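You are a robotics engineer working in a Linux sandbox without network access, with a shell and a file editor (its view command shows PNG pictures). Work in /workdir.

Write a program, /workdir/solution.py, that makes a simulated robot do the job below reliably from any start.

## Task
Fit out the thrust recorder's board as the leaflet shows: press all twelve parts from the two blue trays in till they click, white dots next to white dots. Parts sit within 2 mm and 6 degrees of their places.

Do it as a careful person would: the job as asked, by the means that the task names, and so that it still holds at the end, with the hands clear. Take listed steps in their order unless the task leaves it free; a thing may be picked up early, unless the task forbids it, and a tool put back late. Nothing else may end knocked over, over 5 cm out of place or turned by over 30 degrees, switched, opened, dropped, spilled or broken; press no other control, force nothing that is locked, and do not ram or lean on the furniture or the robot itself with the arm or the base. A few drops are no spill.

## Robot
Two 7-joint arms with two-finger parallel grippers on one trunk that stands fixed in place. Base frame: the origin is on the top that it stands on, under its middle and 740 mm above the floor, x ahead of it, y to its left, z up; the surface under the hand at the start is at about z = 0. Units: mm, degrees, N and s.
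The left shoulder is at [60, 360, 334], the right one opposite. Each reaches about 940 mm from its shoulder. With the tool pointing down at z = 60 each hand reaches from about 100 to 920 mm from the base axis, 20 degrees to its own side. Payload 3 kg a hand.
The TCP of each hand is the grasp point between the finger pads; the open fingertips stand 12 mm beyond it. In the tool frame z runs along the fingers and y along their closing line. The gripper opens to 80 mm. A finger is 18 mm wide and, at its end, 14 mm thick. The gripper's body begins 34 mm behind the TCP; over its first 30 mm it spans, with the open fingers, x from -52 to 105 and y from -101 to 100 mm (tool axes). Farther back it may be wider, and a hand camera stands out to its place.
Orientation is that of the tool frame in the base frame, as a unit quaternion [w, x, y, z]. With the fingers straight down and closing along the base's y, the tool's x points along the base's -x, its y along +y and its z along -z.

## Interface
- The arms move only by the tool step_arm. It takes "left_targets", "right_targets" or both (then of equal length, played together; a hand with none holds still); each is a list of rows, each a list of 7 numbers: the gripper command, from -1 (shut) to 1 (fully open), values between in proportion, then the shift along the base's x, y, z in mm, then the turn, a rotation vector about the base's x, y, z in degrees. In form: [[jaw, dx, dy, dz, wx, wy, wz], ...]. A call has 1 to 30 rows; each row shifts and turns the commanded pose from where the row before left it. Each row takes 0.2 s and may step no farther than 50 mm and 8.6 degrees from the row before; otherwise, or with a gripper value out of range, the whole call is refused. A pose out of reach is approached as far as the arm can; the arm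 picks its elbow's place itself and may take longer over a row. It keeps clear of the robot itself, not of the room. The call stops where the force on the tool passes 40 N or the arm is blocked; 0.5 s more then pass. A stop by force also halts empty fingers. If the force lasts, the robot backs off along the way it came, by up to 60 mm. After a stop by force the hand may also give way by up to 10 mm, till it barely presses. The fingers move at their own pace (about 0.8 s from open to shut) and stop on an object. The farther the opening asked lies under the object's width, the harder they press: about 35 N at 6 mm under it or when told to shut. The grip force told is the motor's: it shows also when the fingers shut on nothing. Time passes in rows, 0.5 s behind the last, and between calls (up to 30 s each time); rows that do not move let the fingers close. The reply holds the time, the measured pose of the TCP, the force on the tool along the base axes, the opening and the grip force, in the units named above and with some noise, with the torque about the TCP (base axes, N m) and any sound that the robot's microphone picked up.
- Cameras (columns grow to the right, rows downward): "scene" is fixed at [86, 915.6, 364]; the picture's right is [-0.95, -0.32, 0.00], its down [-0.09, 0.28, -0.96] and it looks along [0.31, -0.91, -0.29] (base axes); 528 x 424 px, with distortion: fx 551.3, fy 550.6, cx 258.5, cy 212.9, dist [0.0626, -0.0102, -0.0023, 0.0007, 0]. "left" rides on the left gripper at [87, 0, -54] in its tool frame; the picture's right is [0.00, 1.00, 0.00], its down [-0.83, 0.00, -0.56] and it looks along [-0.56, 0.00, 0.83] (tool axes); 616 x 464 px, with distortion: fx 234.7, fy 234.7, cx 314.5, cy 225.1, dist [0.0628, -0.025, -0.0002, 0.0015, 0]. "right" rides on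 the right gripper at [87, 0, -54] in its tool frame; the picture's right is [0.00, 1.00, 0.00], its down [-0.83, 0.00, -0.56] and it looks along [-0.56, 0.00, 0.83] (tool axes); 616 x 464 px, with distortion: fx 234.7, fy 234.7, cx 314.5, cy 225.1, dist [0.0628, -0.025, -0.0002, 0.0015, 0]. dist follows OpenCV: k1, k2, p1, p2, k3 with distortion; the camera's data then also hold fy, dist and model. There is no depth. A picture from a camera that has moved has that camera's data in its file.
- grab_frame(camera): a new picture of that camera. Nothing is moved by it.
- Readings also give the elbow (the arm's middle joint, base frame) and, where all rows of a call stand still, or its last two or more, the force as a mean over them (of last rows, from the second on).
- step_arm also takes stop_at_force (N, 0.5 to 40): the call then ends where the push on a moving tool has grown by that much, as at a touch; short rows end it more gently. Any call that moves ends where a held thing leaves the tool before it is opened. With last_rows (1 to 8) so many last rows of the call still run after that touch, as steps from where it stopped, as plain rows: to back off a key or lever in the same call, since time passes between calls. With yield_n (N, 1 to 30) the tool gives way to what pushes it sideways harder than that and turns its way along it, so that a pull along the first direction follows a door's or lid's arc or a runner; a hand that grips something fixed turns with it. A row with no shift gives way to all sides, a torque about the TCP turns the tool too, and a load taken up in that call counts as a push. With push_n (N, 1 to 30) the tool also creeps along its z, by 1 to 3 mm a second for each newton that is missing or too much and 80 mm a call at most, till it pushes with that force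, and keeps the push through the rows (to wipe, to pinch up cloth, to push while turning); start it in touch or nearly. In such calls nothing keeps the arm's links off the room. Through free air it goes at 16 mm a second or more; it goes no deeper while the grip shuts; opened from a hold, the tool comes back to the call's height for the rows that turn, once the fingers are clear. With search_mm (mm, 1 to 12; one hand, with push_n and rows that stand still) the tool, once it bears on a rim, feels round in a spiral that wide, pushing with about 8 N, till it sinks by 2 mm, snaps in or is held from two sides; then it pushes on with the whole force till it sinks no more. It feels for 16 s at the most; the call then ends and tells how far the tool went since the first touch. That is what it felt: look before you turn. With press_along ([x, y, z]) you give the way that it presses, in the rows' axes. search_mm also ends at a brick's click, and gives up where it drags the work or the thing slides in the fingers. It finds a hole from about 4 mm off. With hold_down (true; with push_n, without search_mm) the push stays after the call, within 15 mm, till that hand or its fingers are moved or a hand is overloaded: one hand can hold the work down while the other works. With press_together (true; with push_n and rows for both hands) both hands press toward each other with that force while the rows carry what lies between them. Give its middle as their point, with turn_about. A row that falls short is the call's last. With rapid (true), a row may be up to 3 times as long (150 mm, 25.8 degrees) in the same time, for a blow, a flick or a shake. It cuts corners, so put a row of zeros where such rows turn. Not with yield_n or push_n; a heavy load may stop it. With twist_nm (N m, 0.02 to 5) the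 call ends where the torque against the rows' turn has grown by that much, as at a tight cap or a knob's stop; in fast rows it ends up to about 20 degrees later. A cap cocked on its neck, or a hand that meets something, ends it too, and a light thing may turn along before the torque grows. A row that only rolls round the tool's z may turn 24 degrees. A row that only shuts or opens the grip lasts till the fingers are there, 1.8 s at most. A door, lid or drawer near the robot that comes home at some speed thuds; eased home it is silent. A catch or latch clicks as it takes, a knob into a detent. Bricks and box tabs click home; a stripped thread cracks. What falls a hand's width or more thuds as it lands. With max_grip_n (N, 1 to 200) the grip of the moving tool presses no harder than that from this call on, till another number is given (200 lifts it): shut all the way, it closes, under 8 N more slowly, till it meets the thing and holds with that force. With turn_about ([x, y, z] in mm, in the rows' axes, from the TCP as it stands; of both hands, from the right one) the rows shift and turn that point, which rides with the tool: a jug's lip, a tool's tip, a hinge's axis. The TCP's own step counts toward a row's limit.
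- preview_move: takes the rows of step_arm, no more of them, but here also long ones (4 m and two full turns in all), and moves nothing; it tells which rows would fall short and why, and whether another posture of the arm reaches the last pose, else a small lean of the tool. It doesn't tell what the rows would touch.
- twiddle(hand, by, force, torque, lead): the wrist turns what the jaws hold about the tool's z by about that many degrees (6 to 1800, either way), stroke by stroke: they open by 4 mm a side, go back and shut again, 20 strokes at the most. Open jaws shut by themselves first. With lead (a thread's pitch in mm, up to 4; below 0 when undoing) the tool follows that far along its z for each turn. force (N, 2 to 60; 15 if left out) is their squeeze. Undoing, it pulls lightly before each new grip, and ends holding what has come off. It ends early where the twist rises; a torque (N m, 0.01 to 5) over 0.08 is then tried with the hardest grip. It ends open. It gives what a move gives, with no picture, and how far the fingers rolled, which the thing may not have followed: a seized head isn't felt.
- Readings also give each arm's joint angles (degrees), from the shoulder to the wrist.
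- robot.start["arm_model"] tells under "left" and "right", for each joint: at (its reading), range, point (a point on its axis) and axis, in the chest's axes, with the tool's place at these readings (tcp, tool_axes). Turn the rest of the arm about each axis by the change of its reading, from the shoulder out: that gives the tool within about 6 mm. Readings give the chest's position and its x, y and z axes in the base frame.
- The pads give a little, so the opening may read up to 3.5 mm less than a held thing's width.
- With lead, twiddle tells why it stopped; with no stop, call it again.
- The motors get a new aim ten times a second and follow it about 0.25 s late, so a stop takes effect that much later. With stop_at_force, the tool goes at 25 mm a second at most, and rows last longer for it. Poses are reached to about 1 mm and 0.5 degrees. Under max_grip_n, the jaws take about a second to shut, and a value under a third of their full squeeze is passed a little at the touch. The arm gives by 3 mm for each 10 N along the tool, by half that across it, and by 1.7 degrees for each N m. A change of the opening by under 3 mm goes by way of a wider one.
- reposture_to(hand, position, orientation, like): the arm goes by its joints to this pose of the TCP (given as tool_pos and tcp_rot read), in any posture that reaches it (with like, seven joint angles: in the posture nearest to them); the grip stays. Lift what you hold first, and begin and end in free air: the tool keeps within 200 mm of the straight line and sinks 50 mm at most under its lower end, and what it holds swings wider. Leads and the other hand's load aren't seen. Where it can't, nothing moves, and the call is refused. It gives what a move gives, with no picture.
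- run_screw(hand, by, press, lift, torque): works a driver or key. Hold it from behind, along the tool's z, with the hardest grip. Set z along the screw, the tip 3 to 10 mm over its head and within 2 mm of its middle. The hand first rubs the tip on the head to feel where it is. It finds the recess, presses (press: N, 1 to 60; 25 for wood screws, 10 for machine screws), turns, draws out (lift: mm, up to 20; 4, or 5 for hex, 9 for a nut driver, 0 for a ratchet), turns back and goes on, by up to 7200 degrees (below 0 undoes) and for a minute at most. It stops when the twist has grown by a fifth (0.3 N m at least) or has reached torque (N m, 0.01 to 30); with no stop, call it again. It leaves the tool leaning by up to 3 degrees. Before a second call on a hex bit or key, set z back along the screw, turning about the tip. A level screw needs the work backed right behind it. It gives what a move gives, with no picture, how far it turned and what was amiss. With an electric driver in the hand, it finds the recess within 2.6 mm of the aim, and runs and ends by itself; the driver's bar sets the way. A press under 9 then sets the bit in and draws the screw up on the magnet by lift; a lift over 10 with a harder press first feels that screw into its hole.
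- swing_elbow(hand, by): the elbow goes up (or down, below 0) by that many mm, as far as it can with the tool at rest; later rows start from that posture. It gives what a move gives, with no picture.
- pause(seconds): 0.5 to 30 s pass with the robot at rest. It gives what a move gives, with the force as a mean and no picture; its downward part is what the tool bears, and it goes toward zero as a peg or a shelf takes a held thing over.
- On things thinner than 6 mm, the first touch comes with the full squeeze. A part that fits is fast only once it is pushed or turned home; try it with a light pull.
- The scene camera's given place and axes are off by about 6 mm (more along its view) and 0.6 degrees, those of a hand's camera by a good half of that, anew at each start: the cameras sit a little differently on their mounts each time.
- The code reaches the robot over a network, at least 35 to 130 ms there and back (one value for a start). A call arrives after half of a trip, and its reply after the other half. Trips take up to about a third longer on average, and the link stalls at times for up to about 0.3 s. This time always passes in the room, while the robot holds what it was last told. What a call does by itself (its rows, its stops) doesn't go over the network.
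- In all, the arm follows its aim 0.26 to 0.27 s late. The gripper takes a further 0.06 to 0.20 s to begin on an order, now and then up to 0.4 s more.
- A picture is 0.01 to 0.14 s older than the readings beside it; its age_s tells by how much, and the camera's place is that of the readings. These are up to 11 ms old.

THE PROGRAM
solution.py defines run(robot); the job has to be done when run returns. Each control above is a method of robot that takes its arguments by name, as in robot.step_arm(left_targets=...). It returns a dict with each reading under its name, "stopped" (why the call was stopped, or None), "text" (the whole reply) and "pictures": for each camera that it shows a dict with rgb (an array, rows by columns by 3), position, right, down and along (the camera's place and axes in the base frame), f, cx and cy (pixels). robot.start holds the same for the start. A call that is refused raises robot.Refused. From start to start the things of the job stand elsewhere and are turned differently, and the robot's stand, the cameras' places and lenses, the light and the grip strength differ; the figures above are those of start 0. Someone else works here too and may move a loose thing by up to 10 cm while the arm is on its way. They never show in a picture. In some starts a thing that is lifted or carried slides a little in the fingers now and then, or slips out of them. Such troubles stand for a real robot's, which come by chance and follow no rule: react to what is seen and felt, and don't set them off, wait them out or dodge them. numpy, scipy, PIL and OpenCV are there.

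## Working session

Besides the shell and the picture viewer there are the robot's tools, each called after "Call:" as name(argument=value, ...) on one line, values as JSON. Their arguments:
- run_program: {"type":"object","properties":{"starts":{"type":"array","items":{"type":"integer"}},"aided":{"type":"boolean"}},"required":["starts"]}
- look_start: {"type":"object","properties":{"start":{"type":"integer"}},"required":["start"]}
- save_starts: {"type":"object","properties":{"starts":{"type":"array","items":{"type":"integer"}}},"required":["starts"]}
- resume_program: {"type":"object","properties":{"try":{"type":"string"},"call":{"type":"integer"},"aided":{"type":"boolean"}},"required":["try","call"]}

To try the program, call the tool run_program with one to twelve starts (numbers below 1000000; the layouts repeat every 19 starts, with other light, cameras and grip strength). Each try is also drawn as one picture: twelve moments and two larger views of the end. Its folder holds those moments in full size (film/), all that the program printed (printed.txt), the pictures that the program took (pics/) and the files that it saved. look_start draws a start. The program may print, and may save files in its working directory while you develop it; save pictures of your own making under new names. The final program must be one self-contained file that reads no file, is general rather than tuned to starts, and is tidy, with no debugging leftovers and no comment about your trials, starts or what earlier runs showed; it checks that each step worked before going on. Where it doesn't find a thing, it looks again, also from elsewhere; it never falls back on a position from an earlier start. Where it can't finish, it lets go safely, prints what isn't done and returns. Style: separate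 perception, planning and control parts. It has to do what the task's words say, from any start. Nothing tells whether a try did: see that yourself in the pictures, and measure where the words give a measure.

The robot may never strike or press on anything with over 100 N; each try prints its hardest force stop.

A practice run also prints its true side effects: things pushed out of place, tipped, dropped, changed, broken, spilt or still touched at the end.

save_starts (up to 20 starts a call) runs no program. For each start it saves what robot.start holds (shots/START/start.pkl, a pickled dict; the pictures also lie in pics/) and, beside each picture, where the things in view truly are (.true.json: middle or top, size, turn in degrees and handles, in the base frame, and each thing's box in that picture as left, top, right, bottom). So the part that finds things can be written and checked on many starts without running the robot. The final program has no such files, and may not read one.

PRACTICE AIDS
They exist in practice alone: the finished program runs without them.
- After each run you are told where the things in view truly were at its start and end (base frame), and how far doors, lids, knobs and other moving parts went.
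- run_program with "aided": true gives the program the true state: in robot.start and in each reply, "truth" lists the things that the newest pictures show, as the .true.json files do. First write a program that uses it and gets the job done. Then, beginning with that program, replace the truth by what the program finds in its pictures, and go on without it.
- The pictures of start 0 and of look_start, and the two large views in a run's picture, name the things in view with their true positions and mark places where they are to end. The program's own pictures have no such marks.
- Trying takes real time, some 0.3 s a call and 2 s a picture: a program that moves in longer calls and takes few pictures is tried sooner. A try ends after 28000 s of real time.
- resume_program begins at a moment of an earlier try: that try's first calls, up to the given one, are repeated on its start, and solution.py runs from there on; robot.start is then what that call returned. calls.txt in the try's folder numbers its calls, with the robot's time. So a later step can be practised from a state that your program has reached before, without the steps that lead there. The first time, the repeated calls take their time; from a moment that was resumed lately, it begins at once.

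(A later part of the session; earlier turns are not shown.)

```bash
cd /workdir; cat src/a_head.py src/b_shape.py src/c_things.py
```

```text
"""Fits out the thrust recorder's board: finds the twelve parts, turns them pins-down and presses them in.

The file has four parts: knowledge of the things, perception, planning and control. Units are mm, degrees and N.
"""
import collections
import copy
import functools
import itertools

import cv2
import numpy as np
from scipy.optimize import least_squares
from scipy.spatial.transform import Rotation

# ======================================================================================================================
# Geometry
# ======================================================================================================================

X, Y, Z = np.eye(3)


def first(pair):
    return pair[0]


def rot(vector):
    """Rotation matrix of a rotation vector in degrees."""
    return cv2.Rodrigues(np.radians(np.asarray(vector, float)))[0]


def rotvec(matrix):
    """Rotation vector, in degrees, of a rotation matrix."""
    return Rotation.from_matrix(matrix).as_rotvec(degrees=True)


def norm(vector):
    return float(np.linalg.norm(vector))


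def unit(vector):
    return np.asarray(vector, float) / max(norm(vector), 1e-9)


def angle_between(a, b):
    return float(np.degrees(np.arccos(np.clip(unit(a) @ unit(b), -1, 1))))


def heading(vector):
    """Direction of a vector as seen from above."""
    return float(np.degrees(np.arctan2(vector[1], vector[0])))


def wrap(angle):
    return (angle + 180) % 360 - 180


def skew(v):
    return np.array([[0, -v[2], v[1]], [v[2], 0, -v[0]], [-v[1], v[0], 0.]])


def least_turn(a, b):
    """The smallest rotation that takes direction a to direction b."""
    return rot(unit(np.cross(a, b)) * angle_between(a, b))


class Pose:
    """A rigid placement. `a @ b` chains two of them, `a(points)` maps points."""

    def __init__(self, p=(0, 0, 0), R=np.eye(3)):
        self.p, self.R = np.array(p, float), np.array(R, float)

    def __matmul__(self, other):
        return Pose(self(other.p), self.R @ other.R)

    def __call__(self, points):
        return np.asarray(points, float) @ self.R.T + self.p

    def inv(self):
        return Pose(-self.p @ self.R, self.R.T)

    def shifted(self, shift):
        return Pose(self.p + shift, self.R)

    def nudged(self, twist):
        """Shifted by twist[:3] and turned about its own origin by twist[3:], both in the outer axes."""
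        return Pose(self.p + twist[:3], rot(twist[3:]) @ self.R)

    def twist_to(self, other):
        return np.r_[other.p - self.p, rotvec(other.R @ self.R.T)]

    def at_height(self, z):
        return Pose([self.p[0], self.p[1], z], self.R)


# ======================================================================================================================
# The things: shapes of the parts, the board and the hands
# ======================================================================================================================

class Solid:
    """A convex piece of a shape. Each face is (corners, normal, shade); faces of one shade share their colour."""

    def __init__(self, material, faces):
        self.faces = [(np.array(c, float), np.array(n, float), (material, shade)) for c, n, shade in faces]
        corners = np.vstack([face[0] for face in self.faces])
        self.low, self.high = corners.min(0), corners.max(0)

    def mark(self, material, corners, normal):
        """Paints a flat patch on one of the faces."""
        self.faces.append((np.array(corners, float), np.array(normal, float), (material, 'mark')))
        return self

    def shifted(self, shift):
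        moved = copy.copy(self)
        moved.faces = [(corners + shift, normal, shade) for corners, normal, shade in self.faces]
        moved.low, moved.high = self.low + shift, self.high + shift
        return moved


def rectangle(centre, a, b):
    return [np.add(centre, i * np.asarray(a) + j * np.asarray(b)) for i, j in ((-1, -1), (1, -1), (1, 1), (-1, 1))]


def circle(x, y, z, radius, count=12):
    turn = np.arange(count) * 2 * np.pi / count
    radius *= 1 + 3.3 / count ** 2
    return np.c_[x + radius * np.cos(turn), y + radius * np.sin(turn), np.full(count, float(z))]


def block(material, x, y, length, width, z0, z1, plain=False):
    centre, half = np.array([x, y, (z0 + z1) / 2]), np.diag([length, width, z1 - z0]) / 2
    return Solid(material, [(rectangle(centre + sign * half[k], half[k - 1], half[k - 2]), sign * np.eye(3)[k],
                             '' if plain else '-+'[sign > 0] + 'xyz'[k]) for k in range(3) for sign in (-1, 1)])


def drum(material, x, y, radius, z0, z1, count=16):
    low, high = circle(x, y, z0, radius, count), circle(x, y, z1, radius, count)
    faces = [([low[k - 1], low[k], high[k], high[k - 1]], unit(low[k - 1] + low[k] - 2 * low.mean(0)), f'side{k // 2}')
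             for k in range(count)]
    return Solid(material, faces + [(low, -Z, '-z'), (high, Z, '+z')])


class Shape:
    """A set of solids that can be drawn as a picture of shade numbers."""

    def __init__(self, solids):
        self.solids = solids
        faces = [(k, *face) for k, solid in enumerate(solids) for face in solid.faces]
        self.shades = sorted({face[3] for face in faces})
        self.materials = [shade[0] for shade in self.shades]
        self.corners = np.vstack([face[1] for face in faces])
        ends = np.cumsum([len(face[1]) for face in faces])
        self.spans = list(zip(np.r_[0, ends[:-1]], ends))
        self.solid_of = np.array([face[0] for face in faces])
        self.normals = np.array([face[2] for face in faces])
        self.offsets = np.array([face[1][0] @ face[2] for face in faces])
        self.shade_of = [self.shades.index(face[3]) + 1 for face in faces]
        self.low = np.array([solid.low for solid in solids])
        self.high = np.array([solid.high for solid in solids])
        self.bounds = np.array([self.low.min(0), self.high.max(0)])
        self.box = np.array(list(itertools.product(*self.bounds.T)))
        self.middle = self.bounds.mean(0)

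    def faces_toward(self, eye):
        """The faces that an eye at this place sees from the front, the farthest first."""
        level = np.maximum(abs(self.low[:, 2] - eye[2]), abs(self.high[:, 2] - eye[2]))
        gap = np.linalg.norm(np.maximum(0, np.maximum(self.low - eye, eye - self.high))[:, :2], axis=1)
        rank = np.argsort(np.lexsort((-gap, -level.round(1))))
        front = np.flatnonzero(self.normals @ eye > self.offsets)
        return front[np.argsort(rank[self.solid_of[front]], kind='stable')]

    def draw(self, pixels, eye, size, fine=1):
        """Shade numbers (0 for nothing) on a canvas `fine` times as fine as the pixels that the corners fall on."""
        canvas = np.zeros((size[0] * fine, size[1] * fine), np.uint8)
        points = np.round(((pixels + .5) * fine - .5) * 16).astype(np.int32)
        for face in self.faces_toward(eye):
            start, end = self.spans[face]
            cv2.fillConvexPoly(canvas, points[start:end], self.shade_of[face], cv2.LINE_8, 4)
        return canvas


# A part's frame: z up from the tips of its pins, x along its length, and its white dot toward -x, -y.
# The board's frame: z up from the table, x and y to the right and up as in the leaflet's picture from above.

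PIN_LENGTH, BUZZER_DOT = 5., np.array([-3.37, -3.13, 0])
DECK_Z, SOCKET_Z, SHAFT_Z = 18., 24.5, 36.
BOARD_SIZE = np.array([216., 146.])
TRAY_SIZE, TRAY_FLOOR_Z, TRAY_RIM_Z, TRAY_RIM_WIDTH = 220., 4., 14., 4.
FINGER_REACH, FINGER_WIDTH, FINGER_THICKNESS, FULL_OPENING = 12., 18., 14., 80.


class Kind:
    """A kind of part. `body` is the box that the fingers hold, `key` the turn after which it fits again."""

    def __init__(self, name, colour, solids, body, key=360, is_round=False, seat_z=SOCKET_Z - PIN_LENGTH):
        self.name, self.colour, self.shape = name, colour, Shape(solids)
        length, width, z0, z1 = body
        self.body = np.array([[-length / 2, -width / 2, z0], [length / 2, width / 2, z1]])
        self.key, self.is_round, self.seat_z = key, is_round, seat_z
        self.height = self.shape.bounds[1, 2]
        self.height_in_the_middle = max(solid.high[2] for solid in solids if solid.low[0] < 8 and solid.high[0] > -8)
        self.radius = norm(np.ptp(self.shape.bounds, axis=0)) / 2
        self.is_flat = z1 - z0 < 3

    def spins(self):
        """The turns about its own axis after which the part looks and fits the same."""
        return [rot(Z * turn) for turn in range(0, 360, self.key)]

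    def turn_between(self, one, two):
        return min(norm(rotvec(one.R @ spin @ two.R.T)) for spin in self.spins())

    def turn_of_outline(self, one, two):
        """As turn_between, but a round part's turn about its own axis doesn't count."""
        return angle_between(one.R[:, 2], two.R[:, 2]) if self.is_round else self.turn_between(one, two)


def pins(count, pitch, rows):
    return [block('pin', (k - (count - 1) / 2) * pitch, y, .7, .7, 0, PIN_LENGTH, plain=True)
            for k in range(count) for y in rows]


def dotted(solid, x, y, rise=0.):
    return solid.mark('dot', circle(x, y, solid.high[2] + rise, 1.75), Z)


def module(name, colour, length, width, pin_count, fittings):
    rows = (2.5 - width / 2, width / 2 - 2.5)
    solids = pins(pin_count, 2.54, rows)
    solids += [block('black', 0, y, length - 5, 2.5, PIN_LENGTH, 7.5, plain=True) for y in rows]
    solids += [dotted(block(colour, 0, 0, length - .1, width - .1, 7.5, 9.1), 2.4 - length / 2, 2.3 - width / 2)]
    solids += [block(material, x, 0, a, b, 9.1, 9.1 + rise) for material, x, a, b, rise in fittings]
    return Kind(name, colour, solids, (length, width, 7.5, 9.1))


def buzzer_body():
    return dotted(drum('black', 0, 0, 6.8, 5.3, 14.9), *BUZZER_DOT[:2], .45).mark('metal', circle(0, 0, 15, 1.2), Z)


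def plug_body():
    body = dotted(block('green', 0, 0, 20.8, 11.6, 5, 19.8), -8.1, -3.6)
    for x in (np.arange(4) - 1.5) * 5.1:
        body.mark('green', circle(x, 1.4, 19.8, 1.9), Z)
        body.mark('hole', rectangle([x, -5.8, 10.9], 1.55 * X, 2.15 * Z), -Y)
    return body


AMPLIFIER = module('amplifier', 'green', 30, 20, 9, [('black', 0, 10, 5.1, 1.6), ('tan', 10, 3.1, 6, 1.5)])
CURRENT = module('current module', 'red', 26, 18, 8, [('black', 2, 10.4, 8.2, 3.5), ('metal', 10, 3, 8, 1.8)])
CLOCK = module('clock module', 'purple', 24, 22, 7, [('metal', 2, 13.1, 11.9, 3.4)])
DISPLAY = module('display', 'teal', 42, 26, 14, [('glass', 1.6, 33.5, 15.7, 2.3)])
PROCESSOR = module('processor', 'blue', 44, 19, 15,
                   [('metal', -17.8, 8, 7.6, 3.8), ('black', 2.9, 7, 7, 1.2), ('white', 12.9, 4, 5, 2)])
RELAY = Kind('relay', 'orange', pins(3, 6.2, (-5.4, 5.4)) + [dotted(block('orange', 0, 0, 18.8, 15.4, 5.5, 20.4), -6.4, -4.9)],
             (19, 15.5, 5.5, 20.5))
BUZZER = Kind('buzzer', 'black', pins(2, 6.2, (0,)) + [buzzer_body()], (14, 14, 5, 15), is_round=True)
PLUG = Kind('terminal plug', 'green', pins(4, 5.1, (0,)) + [plug_body()], (21, 12, 5, 20))
FUSE = Kind('fuse', 'yellow', [block('metal', x, 0, 4.7, .8, 0, 5.5, plain=True) for x in (-4.7, 4.7)]
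            + [block('yellow', 0, 0, 18.3, 3.6, 5.5, 15.3), block('yellow', 0, 0, 19, 5, 15.3, 17.2)],
            (19, 5, 5.5, 17.2), key=180)
KNOB = Kind('knob', 'metal', [drum('ribs', 0, 0, 8.5, 0, 12.6), drum('cap', 0, 0, 8.1, 12.6, 14.6)],
            (17, 17, 0, 14.6), key=15, is_round=True, seat_z=26.)
KINDS = (AMPLIFIER, CURRENT, FUSE, CLOCK, PROCESSOR, RELAY, BUZZER, DISPLAY, PLUG, KNOB)


class Socket:
    """A place on the board: `shape` is what stands there, `seat` the pose of the part once it is home."""

    def __init__(self, label, kind, x, y, material=None, length=0., rows=(0,), dot=None):
        self.label, self.kind, self.seat = label, kind, Pose([x, y, kind.seat_z])
        if material is None:
            solids = [block('metal', x, y, 12, 12, DECK_Z, SOCKET_Z), drum('metal', x, y, 3, SOCKET_Z, 34.5, 12)]
        else:
            solids = [block(material, x, y + row, length, 4.85, DECK_Z, SOCKET_Z).mark(
                'gold', rectangle([x, y + row, SOCKET_Z], (length / 2 - 2.4) * X, Y), Z) for row in rows]
        if dot:
            solids.append(Solid('white', [(circle(x - dot[0], y - dot[1], DECK_Z, 1.75), Z, 'mark')]))
        self.shape = Shape(solids)
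        self.fitted = Shape([solid for solid in solids if solid.high[2] <= SOCKET_Z]
                            + [solid.shifted(self.seat.p) for solid in kind.shape.solids if solid.high[2] > 5.6])


def double_socket(label, kind, x, y):
    length, width = np.ceil(2 * kind.body[1, :2])
    return Socket(label, kind, x, y, 'black', length - 1.6, (2.5 - width / 2, width / 2 - 2.5),
                  (length / 2 + 3, width / 2 + 1))


SOCKETS = (  # in the order of the leaflet's steps
    double_socket('THRUST', AMPLIFIER, -68, 44),
    double_socket('TORQUE', AMPLIFIER, -22, 44),
    Socket('FUSE', FUSE, 70, 44, 'white', 19),
    double_socket('CURRENT', CURRENT, 24, 44),
    double_socket('CLOCK', CLOCK, -14, 0),
    double_socket('CPU', PROCESSOR, -66, 0),
    double_socket('RELAY', RELAY, 30, 0),
    Socket('BUZZER', BUZZER, -6, -44, 'black', 11.4, dot=(8, 7)),
    double_socket('DISPLAY', DISPLAY, -60, -44),
    Socket('MOTOR', PLUG, 74, 0, 'green', 20.4, dot=(13.5, 7)),
    Socket('POWER', PLUG, 74, -44, 'green', 20.4, dot=(13.5, 7)),
    Socket('MENU', KNOB, 33, -44),
)
DECK = Shape([block('deck', 0, 0, 208, 138, 16.4, DECK_Z)])
BOARD_BASE = Shape([block('metal', 0, 0, *BOARD_SIZE, 0, DECK_Z)])
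TRAY = Shape([block('tray', 0, 0, TRAY_SIZE, TRAY_SIZE, 0, TRAY_FLOOR_Z)]
             + [block('tray', *(axis * sign * (TRAY_SIZE - TRAY_RIM_WIDTH) / 2),
                      *(TRAY_SIZE - axis * (TRAY_SIZE - TRAY_RIM_WIDTH)), TRAY_FLOOR_Z, TRAY_RIM_Z)
                for axis in np.eye(2) for sign in (1, -1)])
TRAY_STANDS = (Shape([block('tray', 60 * sign, 42 * sign, 24, 9, TRAY_FLOOR_Z, 11.5) for sign in (1, -1)]),
               Shape([block('tray', 60 * sign, -42 * sign, 9, 24, TRAY_FLOOR_Z, 11.5) for sign in (1, -1)]))
LEAFLET_WIDTH, LEAFLET_DEPTH, LEAFLET_LEAN = 420., 193., Pose(R=rot(Y * 31))
LEAFLET = Shape([block('white', 90, 0, 180, LEAFLET_WIDTH, 0, 310)])


def finger_solids(opening):
    """The two fingers in the tool's frame: tip, middle and root."""
    pieces = ((0, FINGER_THICKNESS, FINGER_WIDTH, -9, FINGER_REACH), (6, 21, 20, -22, -9), (8, 28, 22, -36, -22))
    return [block('hand', 0, side * (opening / 2 + (inner + outer) / 2), width, outer - inner, z0, z1)
            for side in (-1, 1) for inner, outer, width, z0, z1 in pieces]


HAND_SOLIDS = [block('hand', 0, 0, 42, 204, -108, -34), block('hand', -36, 0, 32, 36, -84, -43),
               block('hand', 97, 0, 36, 34, -82, -46), block('hand', 52, 0, 60, 12, -102, -70)]
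WRIST_SOLIDS = [block('hand', 0, 0, 100, 100, -270, -108)]


class Paint:
    """How a material looks: its usual colour, how much shading changes it, and how much white glare it may add."""

    def __init__(self, colour, shading=.25, glare=.05, tint=.07):
        self.colour = np.array(colour, np.float32)
        spread = shading ** 2 * np.outer(colour, colour) + glare ** 2 + np.diag((tint * self.colour) ** 2 + .015 ** 2)
        self.root = np.linalg.cholesky(np.linalg.inv(spread)).astype(np.float32)

    def likelihood(self, image):
        return np.exp(-.5 * (((image - self.colour) @ self.root) ** 2).sum(-1)) * np.prod(np.diag(self.root)) / 15.75


PAINTS = {
    'white': Paint((.9, .88, .85), .2, .02, .05), 'dot': Paint((.9, .88, .85), .25, .02, .05),
    'metal': Paint((.74, .71, .7), .1, .24, .04),
    'cap': Paint((.71, .68, .64), .05, .22, .03), 'ribs': Paint((.33, .28, .23), .3, .05, .2),
    'black': Paint((.22, .21, .2), .05, .08, .07), 'glass': Paint((.16, .16, .17), .05, .12, .03),
    'pin': Paint((.5, .42, .28), .35, .07, .15), 'hole': Paint((.18, .27, .18), .4, .04, .12),
    'gold': Paint((.36, .33, .24), .33, .07, .2), 'tan': Paint((.64, .53, .35), .19, .04, .04),
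    'green': Paint((.29, .54, .33), .2, .08, .05), 'red': Paint((.62, .27, .25), .2, .15, .03),
    'blue': Paint((.26, .34, .59), .17, .08, .03), 'purple': Paint((.39, .29, .49), .15, .09, .05),
    'teal': Paint((.27, .5, .49), .23, .13, .03), 'orange': Paint((.84, .44, .24), .24, .1, .03),
    'yellow': Paint((.86, .72, .23), .25, .13, .03), 'deck': Paint((.47, .32, .22), .2, .06, .04),
    'tray': Paint((.52, .64, .73), .2, .07, .02), 'wood': Paint((.62, .47, .31), .2, .05, .02),
}
```

```bash
cd /workdir; cat src/l_links.py src/m_room.py
```

```text
# ======================================================================================================================
# Planning: the arm's joints and links
# ======================================================================================================================

class Linkage:
    """An arm's geometry. A posture is a row of seven joint angles; the methods work on many postures at once."""

    LINK_RADIUS = 65.

    def __init__(self, model, chest):
        self.at, self.range = np.array(model['at'], float), np.array(model['range'], float)
        self.points, self.axes = chest(model['point']), np.array([chest.R @ unit(axis) for axis in model['axis']])
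        self.tool = chest @ Pose(model['tcp'], np.transpose(model['tool_axes']))

    def frames(self, postures):
        """A point on each joint's axis, those axes, the tool's place and the tool's axes."""
        angles = np.radians(np.reshape(postures, (-1, 7)) - self.at)[..., None, None]
        turn, shift = np.tile(np.eye(3), (len(angles), 1, 1)), np.zeros((len(angles), 3))
        points, axes = [], []
        for angle, point, axis in zip(angles.swapaxes(0, 1), self.points, self.axes):
            points.append(turn @ point + shift)
            axes.append(turn @ axis)
            turn = turn @ (np.eye(3) + np.sin(angle) * skew(axis) + (1 - np.cos(angle)) * skew(axis) @ skew(axis))
            shift = points[-1] - turn @ point
        return np.stack(points, 1), np.stack(axes, 1), turn @ self.tool.p + shift, turn @ self.tool.R

    def slopes(self, postures):
        """How the tool shifts (in units of 400 mm) and turns with each joint; and the tool's place and axes."""
        points, axes, place, turn = self.frames(postures)
        return np.concatenate([np.cross(axes, place[:, None] - points) / 400, axes], axis=2), place, turn

    def tools(self, postures):
        return [Pose(place, turn) for place, turn in zip(*self.frames(postures)[2:])]

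    def balls(self, postures):
        """For each posture, the middles of balls that cover the elbow, the forearm and the wrist."""
        points, axes = (array.swapaxes(0, 1) for array in self.frames(postures)[:2])
        elbow, wrist = points[3], points[5]
        return np.stack([elbow - 45 * axes[3], elbow + 45 * axes[3], (2 * elbow + wrist) / 3, (elbow + 2 * wrist) / 3,
                         wrist - 60 * axes[5], wrist + 60 * axes[5]], axis=1)

    def solve(self, postures, pose, rounds):
        """Brings postures to a pose of the tool by the least motion, as the robot does; and tells which got there."""
        postures = np.array(postures, float).reshape(-1, 7)
        for _ in range(rounds):
            slopes, place, turn = self.slopes(postures)
            miss = np.c_[(pose.p - place) / 400, Rotation.from_matrix(pose.R @ turn.swapaxes(1, 2)).as_rotvec()]
            step = slopes @ np.linalg.solve(slopes.swapaxes(1, 2) @ slopes + 1e-4 * np.eye(6), miss[..., None])
            postures += np.degrees(step[..., 0] / np.maximum(1, abs(step).max(1) / .45))
        return postures, np.linalg.norm(miss, axis=1) < .01

    def postures_for(self, pose):
        """Postures of all sorts, with the elbow swung out or not, in which the tool is at a pose."""
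        ahead = heading(pose.p - 200 * pose.R[:, 2] - self.points[1])
        seeds = np.array([[ahead - swing, lean, swing, 130, roll, 40, 0] for swing in range(-80, 81, 20)
                          for lean in (-30, 35) for roll in (-80, 0, 80)], float)
        turns = self.frames(seeds)[3].swapaxes(1, 2) @ pose.R
        seeds[:, 6] = np.degrees(np.arctan2(turns[:, 1, 0] - turns[:, 0, 1], turns[:, 0, 0] + turns[:, 1, 1]))
        postures, are_there = self.solve(seeds, pose, 12)
        middle = self.range.mean(1)
        postures = middle + wrap(postures - middle)
        return postures[are_there & (self.play(postures) > 0)]

    def play(self, postures):
        """How far each posture is from the nearest end of a joint's range."""
        return np.minimum(postures - self.range[:, 0], self.range[:, 1] - postures).min(-1)

    def agility(self, postures):
        """How readily the tool moves in its least easy direction: nothing where two joints do the same."""
        return np.linalg.svd(self.slopes(postures)[0], compute_uv=False)[:, -1]

    def awkwardness(self, postures):
        """Nothing for an agile posture with the elbow up, the forearm not rolled and no joint near its end."""
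        return ((postures[:, 2] / 55) ** 2 + (postures[:, 4] / 90) ** 2 + np.maximum(0, 16 - self.play(postures)) / 6
                + np.maximum(0, .13 - self.agility(postures)) * 30)


# ======================================================================================================================
# Planning: what stands where
# ======================================================================================================================

class Boxes:
    """A set of boxes, each with its middle, its axes (as columns) and its half sizes."""

    def __init__(self, middles=(), axes=(), halves=()):
        self.middles, self.halves = np.reshape(middles, (-1, 3)), np.reshape(halves, (-1, 3))
        self.axes = np.reshape(axes, (-1, 3, 3))
        self.extents = np.einsum('nij,nj->ni', abs(self.axes), self.halves)

    @classmethod
    def between(cls, low, high, margin=0.):
        low, high = np.reshape(low, (-1, 3)), np.reshape(high, (-1, 3))
        return cls((low + high) / 2, [np.eye(3)] * len(low), (high - low) / 2 + margin)

    @classmethod
    def round(cls, shape, margin=0.):
        return cls.between(shape.low, shape.high, margin)

    @classmethod
    def column(cls, place, radius, z0, z1, count=3):
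        return cls([[*place[:2], (z0 + z1) / 2]] * count, [rot(Z * 180 * step / count) for step in range(count)],
                   [[radius, radius * np.tan(np.pi / 2 / count), (z1 - z0) / 2]] * count)

    @classmethod
    def rod(cls, start, end, radius=2.):
        return cls((start + end) / 2, least_turn(Z, end - start), [radius, radius, norm(end - start) / 2])

    def at(self, *poses):
        """The set at a pose, or a copy of it at each of several."""
        return Boxes([pose(self.middles) for pose in poses], [pose.R @ self.axes for pose in poses],
                     [self.halves] * len(poses))

    def __add__(self, other):
        return Boxes(*(np.concatenate(pair) for pair in zip((self.middles, self.axes, self.halves),
                                                            (other.middles, other.axes, other.halves))))

    def bottom(self):
        return float((self.middles - self.extents)[:, 2].min())

    def distances(self, points):
        """How far each of the points is from the nearest box."""
        inside = points.reshape(1, -1, 3) @ self.axes - self.middles[:, None] @ self.axes
        return np.linalg.norm(np.maximum(abs(inside) - self.halves[:, None], 0), axis=2).min(0).reshape(points.shape[:-1])

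    def gap(self, other, enough=10.):
        """A lower bound of the distance between the two sets, up to `enough`; below zero where they overlap."""
        apart = abs(self.middles[:, None] - other.middles) - self.extents[:, None] - other.extents
        i, j = np.nonzero(apart.max(2) < enough)
        if not len(i):
            return enough
        one, two = self.axes[i].transpose(0, 2, 1), other.axes[j].transpose(0, 2, 1)
        lines = np.concatenate([one, two, np.cross(one[:, :, None], two[:, None]).reshape(-1, 9, 3)], axis=1)
        lengths = np.linalg.norm(lines, axis=2)
        gaps = (abs(lines @ (self.middles[i] - other.middles[j])[..., None])
                - abs(lines @ self.axes[i]) @ self.halves[i][..., None]
                - abs(lines @ other.axes[j]) @ other.halves[j][..., None])[..., 0]
        return min(enough, float(np.where(lengths > .05, gaps / np.maximum(lengths, .05), -np.inf).max(1).min()))


SHOULDERS = {'left': np.array([60., 360, 334]), 'right': np.array([60., -360, 334])}
ROBOT_BOXES = sum((Boxes.column(shoulder, radius, z0, z1, 8) for shoulder in SHOULDERS.values()  # with the margin that
                   for radius, z0, z1 in ((85, 0, 400), (99, 40, 90))), Boxes.between([-100, -50, 0], [50, 50, 900]))  # it keeps
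HAND_BOXES = Boxes.round(Shape(HAND_SOLIDS), 2.) + Boxes.round(Shape(WRIST_SOLIDS), 5.)
FAR_HALF = Boxes.between([545, -2000, 0], [2000, 2000, 300])  # kept clear of till it is known what stands there
CLUTTER_HEIGHT = 80.


@functools.lru_cache(maxsize=None)
def hand_boxes(opening):
    return Boxes.round(Shape(finger_solids(opening))) + HAND_BOXES


def boxes_over(mask, chart, height, band=10):
    """Boxes of one height that cover a mask on a chart."""
    lows, highs = [], []
    for column in range(0, mask.shape[1], band):
        steps = np.flatnonzero(np.diff(np.r_[0, mask[:, column:column + band].any(1), 0]))
        for start, end in steps.reshape(-1, 2):
            used = column + np.flatnonzero(mask[start:end, column:column + band].any(0))
            lows.append(chart.places([used[0], start]))
            highs.append(chart.places([used[-1], end], height))
    return Boxes.between(lows, highs, 5.)


def standing_bounds(shape):
    """The bounds of what stands up from the deck in a socket's shape."""
    tall = shape.high[:, 2] > DECK_Z
    return shape.low[tall].min(0), shape.high[tall].max(0)


class Part:
    """A loose part: at first only a place and the kinds that it may be, after a close look its kind and pose."""

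    def __init__(self, kinds, place, is_likely=True):
        self.kinds, self.place, self.is_likely = kinds, place, is_likely
        self.pose, self.views = None, []

    @property
    def kind(self):
        return self.kinds[0]

    def identify(self, kind, pose, views):
        self.kinds, self.place, self.is_likely = (kind,), pose(kind.shape.middle), True
        self.pose, self.views = pose, views

    def forget(self, shift=0.):
        self.place, self.pose, self.views = self.place + shift * FLAT[:3], None, []

    def is_piece_of(self, other):
        """Whether this is only a spot on another part that has been looked at closely."""
        if other is self or other.pose is None or (self.pose and self.kind.radius >= other.kind.radius):
            return False
        return Boxes.column(self.place, 1, self.place[2] - 3, self.place[2] + 3).gap(other.boxes()) < 0

    def boxes(self):
        if self.pose is None:
            return Boxes.column(self.place, max(kind.radius for kind in self.kinds) + 2, 0, 26)
        return Boxes.between(*self.kind.shape.bounds, .3).at(self.pose)


class Scene:
    """All that is known about the table."""

    def __init__(self):
        self.board, self.leaflet, self.seated = None, None, []
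        self.trays, self.parts = [], []
        self.free_span = np.array([-500., 500])  # between which y there is no wall; at first only what the robot fills
        self.standing, self.small = FAR_HALF, Boxes()

    @property
    def bulky(self):
        right, left = self.free_span
        walls = Boxes.between([[-900, left, 0], [-900, right - 500, 0]], [[900, left + 500, 2000], [900, right, 2000]])
        return ROBOT_BOXES + walls + self.standing

    def note_room(self, right, left):
        self.free_span = np.array([min(self.free_span[0], right), max(self.free_span[1], left)])

    def note_leaflet(self, overview, margin):
        self.leaflet = overview.find_leaflet()
        self.standing = (Boxes.round(LEAFLET, margin).at(self.leaflet @ LEAFLET_LEAN)
                         + Boxes.between([LEAFLET_DEPTH + 15, -2000, 0], [600, 2000, 2000]).at(self.leaflet))

    def note_all(self, overview):
        """Takes in all that a new survey shows."""
        self.note_leaflet(overview, 4.)
        self.trays = overview.find_trays()
        self.small = Boxes()
        for tray in self.trays:
            stands, pose = overview.find_stands(tray)
            self.small += Boxes.between(TRAY.low[1:], TRAY.high[1:], .3).at(tray) + Boxes.round(stands, .3).at(pose)
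        leaflet = grow(overview.covered_by(LEAFLET, self.leaflet @ LEAFLET_LEAN, 10), 2)
        board = grow(overview.footprint(BOARD_BASE, self.board), 2)
        trays = [grow(overview.footprint(TRAY, tray), 5) for tray in self.trays]
        bulk, clutter = overview.find_clutter(np.any([leaflet, grow(board, 5)] + trays, axis=0))
        self.standing += boxes_over(clutter, overview.chart, CLUTTER_HEIGHT)
        self.note_room(*overview.find_table())
        weight = np.select([leaflet | bulk, grow(clutter, 5), board], [0, .2, .5], 1)
        self.parts = []
        found = sorted(overview.find_parts(weight, self.known(), self.seated), key=first, reverse=True)
        self.parts = [Part(kinds, place, is_likely) for strength, kinds, place, is_likely in found
                      if strength > (.08 if is_likely else .2) and ROBOT_BOXES.distances(place) > 14]

    def note_part(self, part, finding, views):
        """Takes in a close look at a part. If it seems to lie about on the floor, it most likely does."""
        kind, pose = finding.kind, finding.pose
        height = lowest(kind, pose) - self.floor_at(pose(kind.shape.middle))
        part.identify(kind, pose.shifted(-.7 * height * Z * (height < 2.5)), views)
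        self.parts = [one for one in self.parts if not any(one.is_piece_of(other) for other in self.parts)]

    def known(self, without=None):
        """The shapes and poses of the board and of the parts that have been looked at closely, but for one part."""
        seated = [socket for socket in self.seated if socket is not without]
        return ([(shape, self.board) for shape in [BOARD_BASE, DECK] + board_shapes(seated)]
                + [(part.kind.shape, part.pose) for part in self.parts if part.pose and part is not without])

    def obstacles(self, without=None):
        """All that a hand must keep clear of, but for one part or socket. The table and the trays' floors are left out."""
        boxes = self.bulky + self.small
        if self.board:
            bounds = np.array([BOARD_BASE.bounds] + [standing_bounds(shape) for socket, shape
                                                     in zip(SOCKETS, board_shapes(self.seated)) if socket is not without])
            boxes += Boxes.between(bounds[:, 0], bounds[:, 1]).at(self.board)
        return sum((part.boxes() for part in self.parts if part.is_likely and part is not without), boxes)

    def is_at_seat(self, kind, pose, socket):
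        """Whether a part at this pose stands in a socket, be it home or not."""
        seat = self.board @ socket.seat
        return norm((pose.p - seat.p)[:2]) < 2.5 and kind.turn_between(pose, seat) < 8

    def floor_at(self, place):
        """The height of what a part at this place would stand on."""
        def is_over(shape, pose):
            return bool((abs(pose.inv()(place)[:2]) < shape.bounds[1, :2]).all())

        on_tray = any(is_over(TRAY, tray) for tray in self.trays)
        return self.board.p[2] + (DECK_Z if is_over(BOARD_BASE, self.board) else TRAY_FLOOR_Z if on_tray else 0)


# ======================================================================================================================
# Planning: ways for the hands
# ======================================================================================================================

DOWN = np.diag([-1., 1, -1])
WRIST_MIDDLE, WRIST_RANGE = {'left': -45., 'right': 45.}, 160.
NEAREST_REACH, FARTHEST_REACH = 252., 790.


def side_of(hand):
    return np.sign(SHOULDERS[hand][1])


def other_hand(hand):
    return 'left' if hand == 'right' else 'right'


def hand_turn(yaw, tilt=0., roll=0.):
    """The tool's axes: fingers down, tilted with the camera's side down, rolled with one finger down, and turned."""
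    return rot(Z * yaw) @ rot(X * roll) @ rot(-Y * tilt) @ DOWN


def yaw_of(pose):
    return heading(pose.R[:, 1]) - 90


def bearing(hand, point):
    return heading(point - SHOULDERS[hand])


def wrist_turn(hand, pose):
    """How far the wrist is turned from the middle of its range."""
    return wrap(yaw_of(pose) - bearing(hand, pose.p) - WRIST_MIDDLE[hand])


def radius_of(hand, pose):
    """How far the wrist stands out from the shoulder, as seen from above."""
    return norm((pose.p - 200 * pose.R[:, 2] - SHOULDERS[hand])[:2])


def strain(hand, pose):
    """How awkward a pose is for an arm: nothing in the middle of its reach, infinite beyond it."""
    radius, turn = radius_of(hand, pose), abs(wrist_turn(hand, pose))
    if not NEAREST_REACH < radius < FARTHEST_REACH or turn > WRIST_RANGE or pose.p[0] < 30:
        return np.inf
    return (turn / 130) ** 4 + max(0, 310 - radius) / 30 + max(0, radius - 560) / 100


def easiest_strain(hand, place):
    return min(3., strain(hand, Pose(place, hand_turn(bearing(hand, place) + WRIST_MIDDLE[hand]))))


def straight(start, marks, pace=25., turn=8.):
    """Poses, close together, on the straight ways from mark to mark."""
    poses = []
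    for mark in marks:
        twist = start.twist_to(mark)
        count = int(np.ceil(max(norm(twist[:3]) / pace, norm(twist[3:]) / turn, 1)))
        poses += [start.nudged(twist * step / count) for step in range(1, count + 1)]
        start = mark
    return poses


def tops(hand, pose, height):
    """The poses at a height that a hand may rise to: straight up, back along its fingers, or away from the shoulders."""
    rise = height - pose.p[2]
    if rise < 3:
        return [pose]
    away = pose
    for name, shoulder in SHOULDERS.items():
        out = (away.p - 200 * away.R[:, 2] - shoulder) * FLAT[:3]
        away = away.shifted(unit(out) * max(0, (330 if name == hand else 240) - norm(out)))
    return [top.at_height(height) for top in (pose, pose @ Pose(-rise * Z), away)]


class Navigator:
    """Finds ways for an arm. Near the table its tool glides straight; higher up the arm swings by its joints."""

    HEIGHTS = (110., 200., 330.)  # from where swings start and where they end
    DETOURS = (np.random.default_rng(0).normal(size=(60, 7)) * np.linspace(0, 32, 60)[:, None]
               * [1, 1, .5, 1, .5, 1, .5])

    def __init__(self, hand, linkage, body, obstacles, bulky):
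        self.hand, self.linkage, self.body, self.obstacles, self.bulky = hand, linkage, body, obstacles, bulky

    def hand_room(self, poses):
        boxes = self.body.at(*poses)
        return min(boxes.gap(self.obstacles, 21.), boxes.bottom() - 20)

    def link_room(self, postures):
        balls = self.linkage.balls(postures)
        return np.minimum(self.bulky.distances(balls), balls[..., 2] - 15).min(1) - self.linkage.LINK_RADIUS

    def margins(self, postures):
        """For each posture: the room for its links, the play of its joints and its agility."""
        return np.c_[self.link_room(postures), self.linkage.play(postures), self.linkage.agility(postures)]

    def hand_gets_through(self, start, marks):
        """Whether the hand keeps 8 mm clear on a glide, or else as clear as at its ends."""
        needed = min(8., self.hand_room([start]) - .5, self.hand_room(marks[-1:]) - .5)
        return self.hand_room(straight(start, marks, 15., 4.)) > needed

    def glide(self, postures, start, marks):
        """What those of the postures come to in which the arm can follow its tool from mark to mark."""
        postures = np.reshape(postures, (-1, 7))
        if not len(postures):
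            return postures
        needed, are_fine = np.minimum(self.margins(postures) - [3, 1, .01], [0, 1, .06]), True
        for pose in straight(start, marks):
            postures, are_there = self.linkage.solve(postures, pose, 3)
            are_fine &= are_there & (self.margins(postures) > needed).all(1)
        return postures[are_fine]

    def short_ways(self, posture, start, goal, onward):
        """Glides to a goal that is near, straight or up and over, from which the arm can glide on."""
        twist = start.twist_to(goal)
        if norm(twist[:3]) < 130 and norm(twist[3:]) < 50:
            for marks in ([goal], [pose.at_height(max(pose.p[2], 85)) for pose in (start, goal)] + [goal]):
                if self.hand_gets_through(start, marks) and len(self.glide(posture, start, [*marks, *onward])):
                    yield marks

    def exits(self, posture, start, height):
        """Glides up to a height."""
        for top in tops(self.hand, start, height):
            if top is not start and self.hand_gets_through(start, [top]) and len(self.glide(posture, start, [top])):
                yield [top]

    def entries(self, goal, onward, height):
        """Postures at a height from which the arm can glide down to a goal and on from there; the easiest first."""
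        end, *back = [goal, *onward][::-1]
        postures = self.linkage.postures_for(end)
        if len(postures):
            postures = postures[(self.margins(postures) > [4, 2, .07]).all(1)]
            postures = postures[np.argsort(self.linkage.awkwardness(postures))]
        for top in tops(self.hand, goal, height):
            found = self.glide(postures, end, back + [top]) if self.hand_gets_through(goal, [top]) else ()
            if len(found):
                return unlike(found)
        return []

    def can_swing(self, one, two):
        """Whether all keeps clear as the joints go evenly from one posture to another, and the tool doesn't stray far."""
        postures = np.linspace(one, two, int(abs(two - one).max() / 3) + 3)
        tools = self.linkage.tools(postures)
        places, rooms = np.array([tool.p for tool in tools]), self.link_room(postures)
        strays = np.linalg.norm(places - np.linspace(places[0], places[-1], len(places)), axis=1)
        return (strays.max() < 170 and places[:, 2].min() > places[[0, -1], 2].min() - 30
                and rooms.min() > min(10, rooms[[0, -1]].min() - 2)
                and self.hand_room(tools) > min(20, self.hand_room([tools[0], tools[-1]]) - 1))

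    def swings(self, one, two):
        """The postures by which the arm can swing from one posture to another; none if no way is found."""
        if self.can_swing(one, two):
            return [two]
        stops = (one + two) / 2 + self.DETOURS
        for stop in stops[(self.margins(stops) > [10, 5, .05]).all(1)]:
            if self.hand_room(self.linkage.tools(stop)) > 20 and self.can_swing(one, stop) and self.can_swing(stop, two):
                return [stop, two]
        return []


def unlike(postures):
    """The first few of the postures that differ clearly from each other."""
    kept = []
    for posture in postures:
        if len(kept) < 3 and all(abs(posture - other).max() > 20 for other in kept):
            kept.append(posture)
    return kept
```

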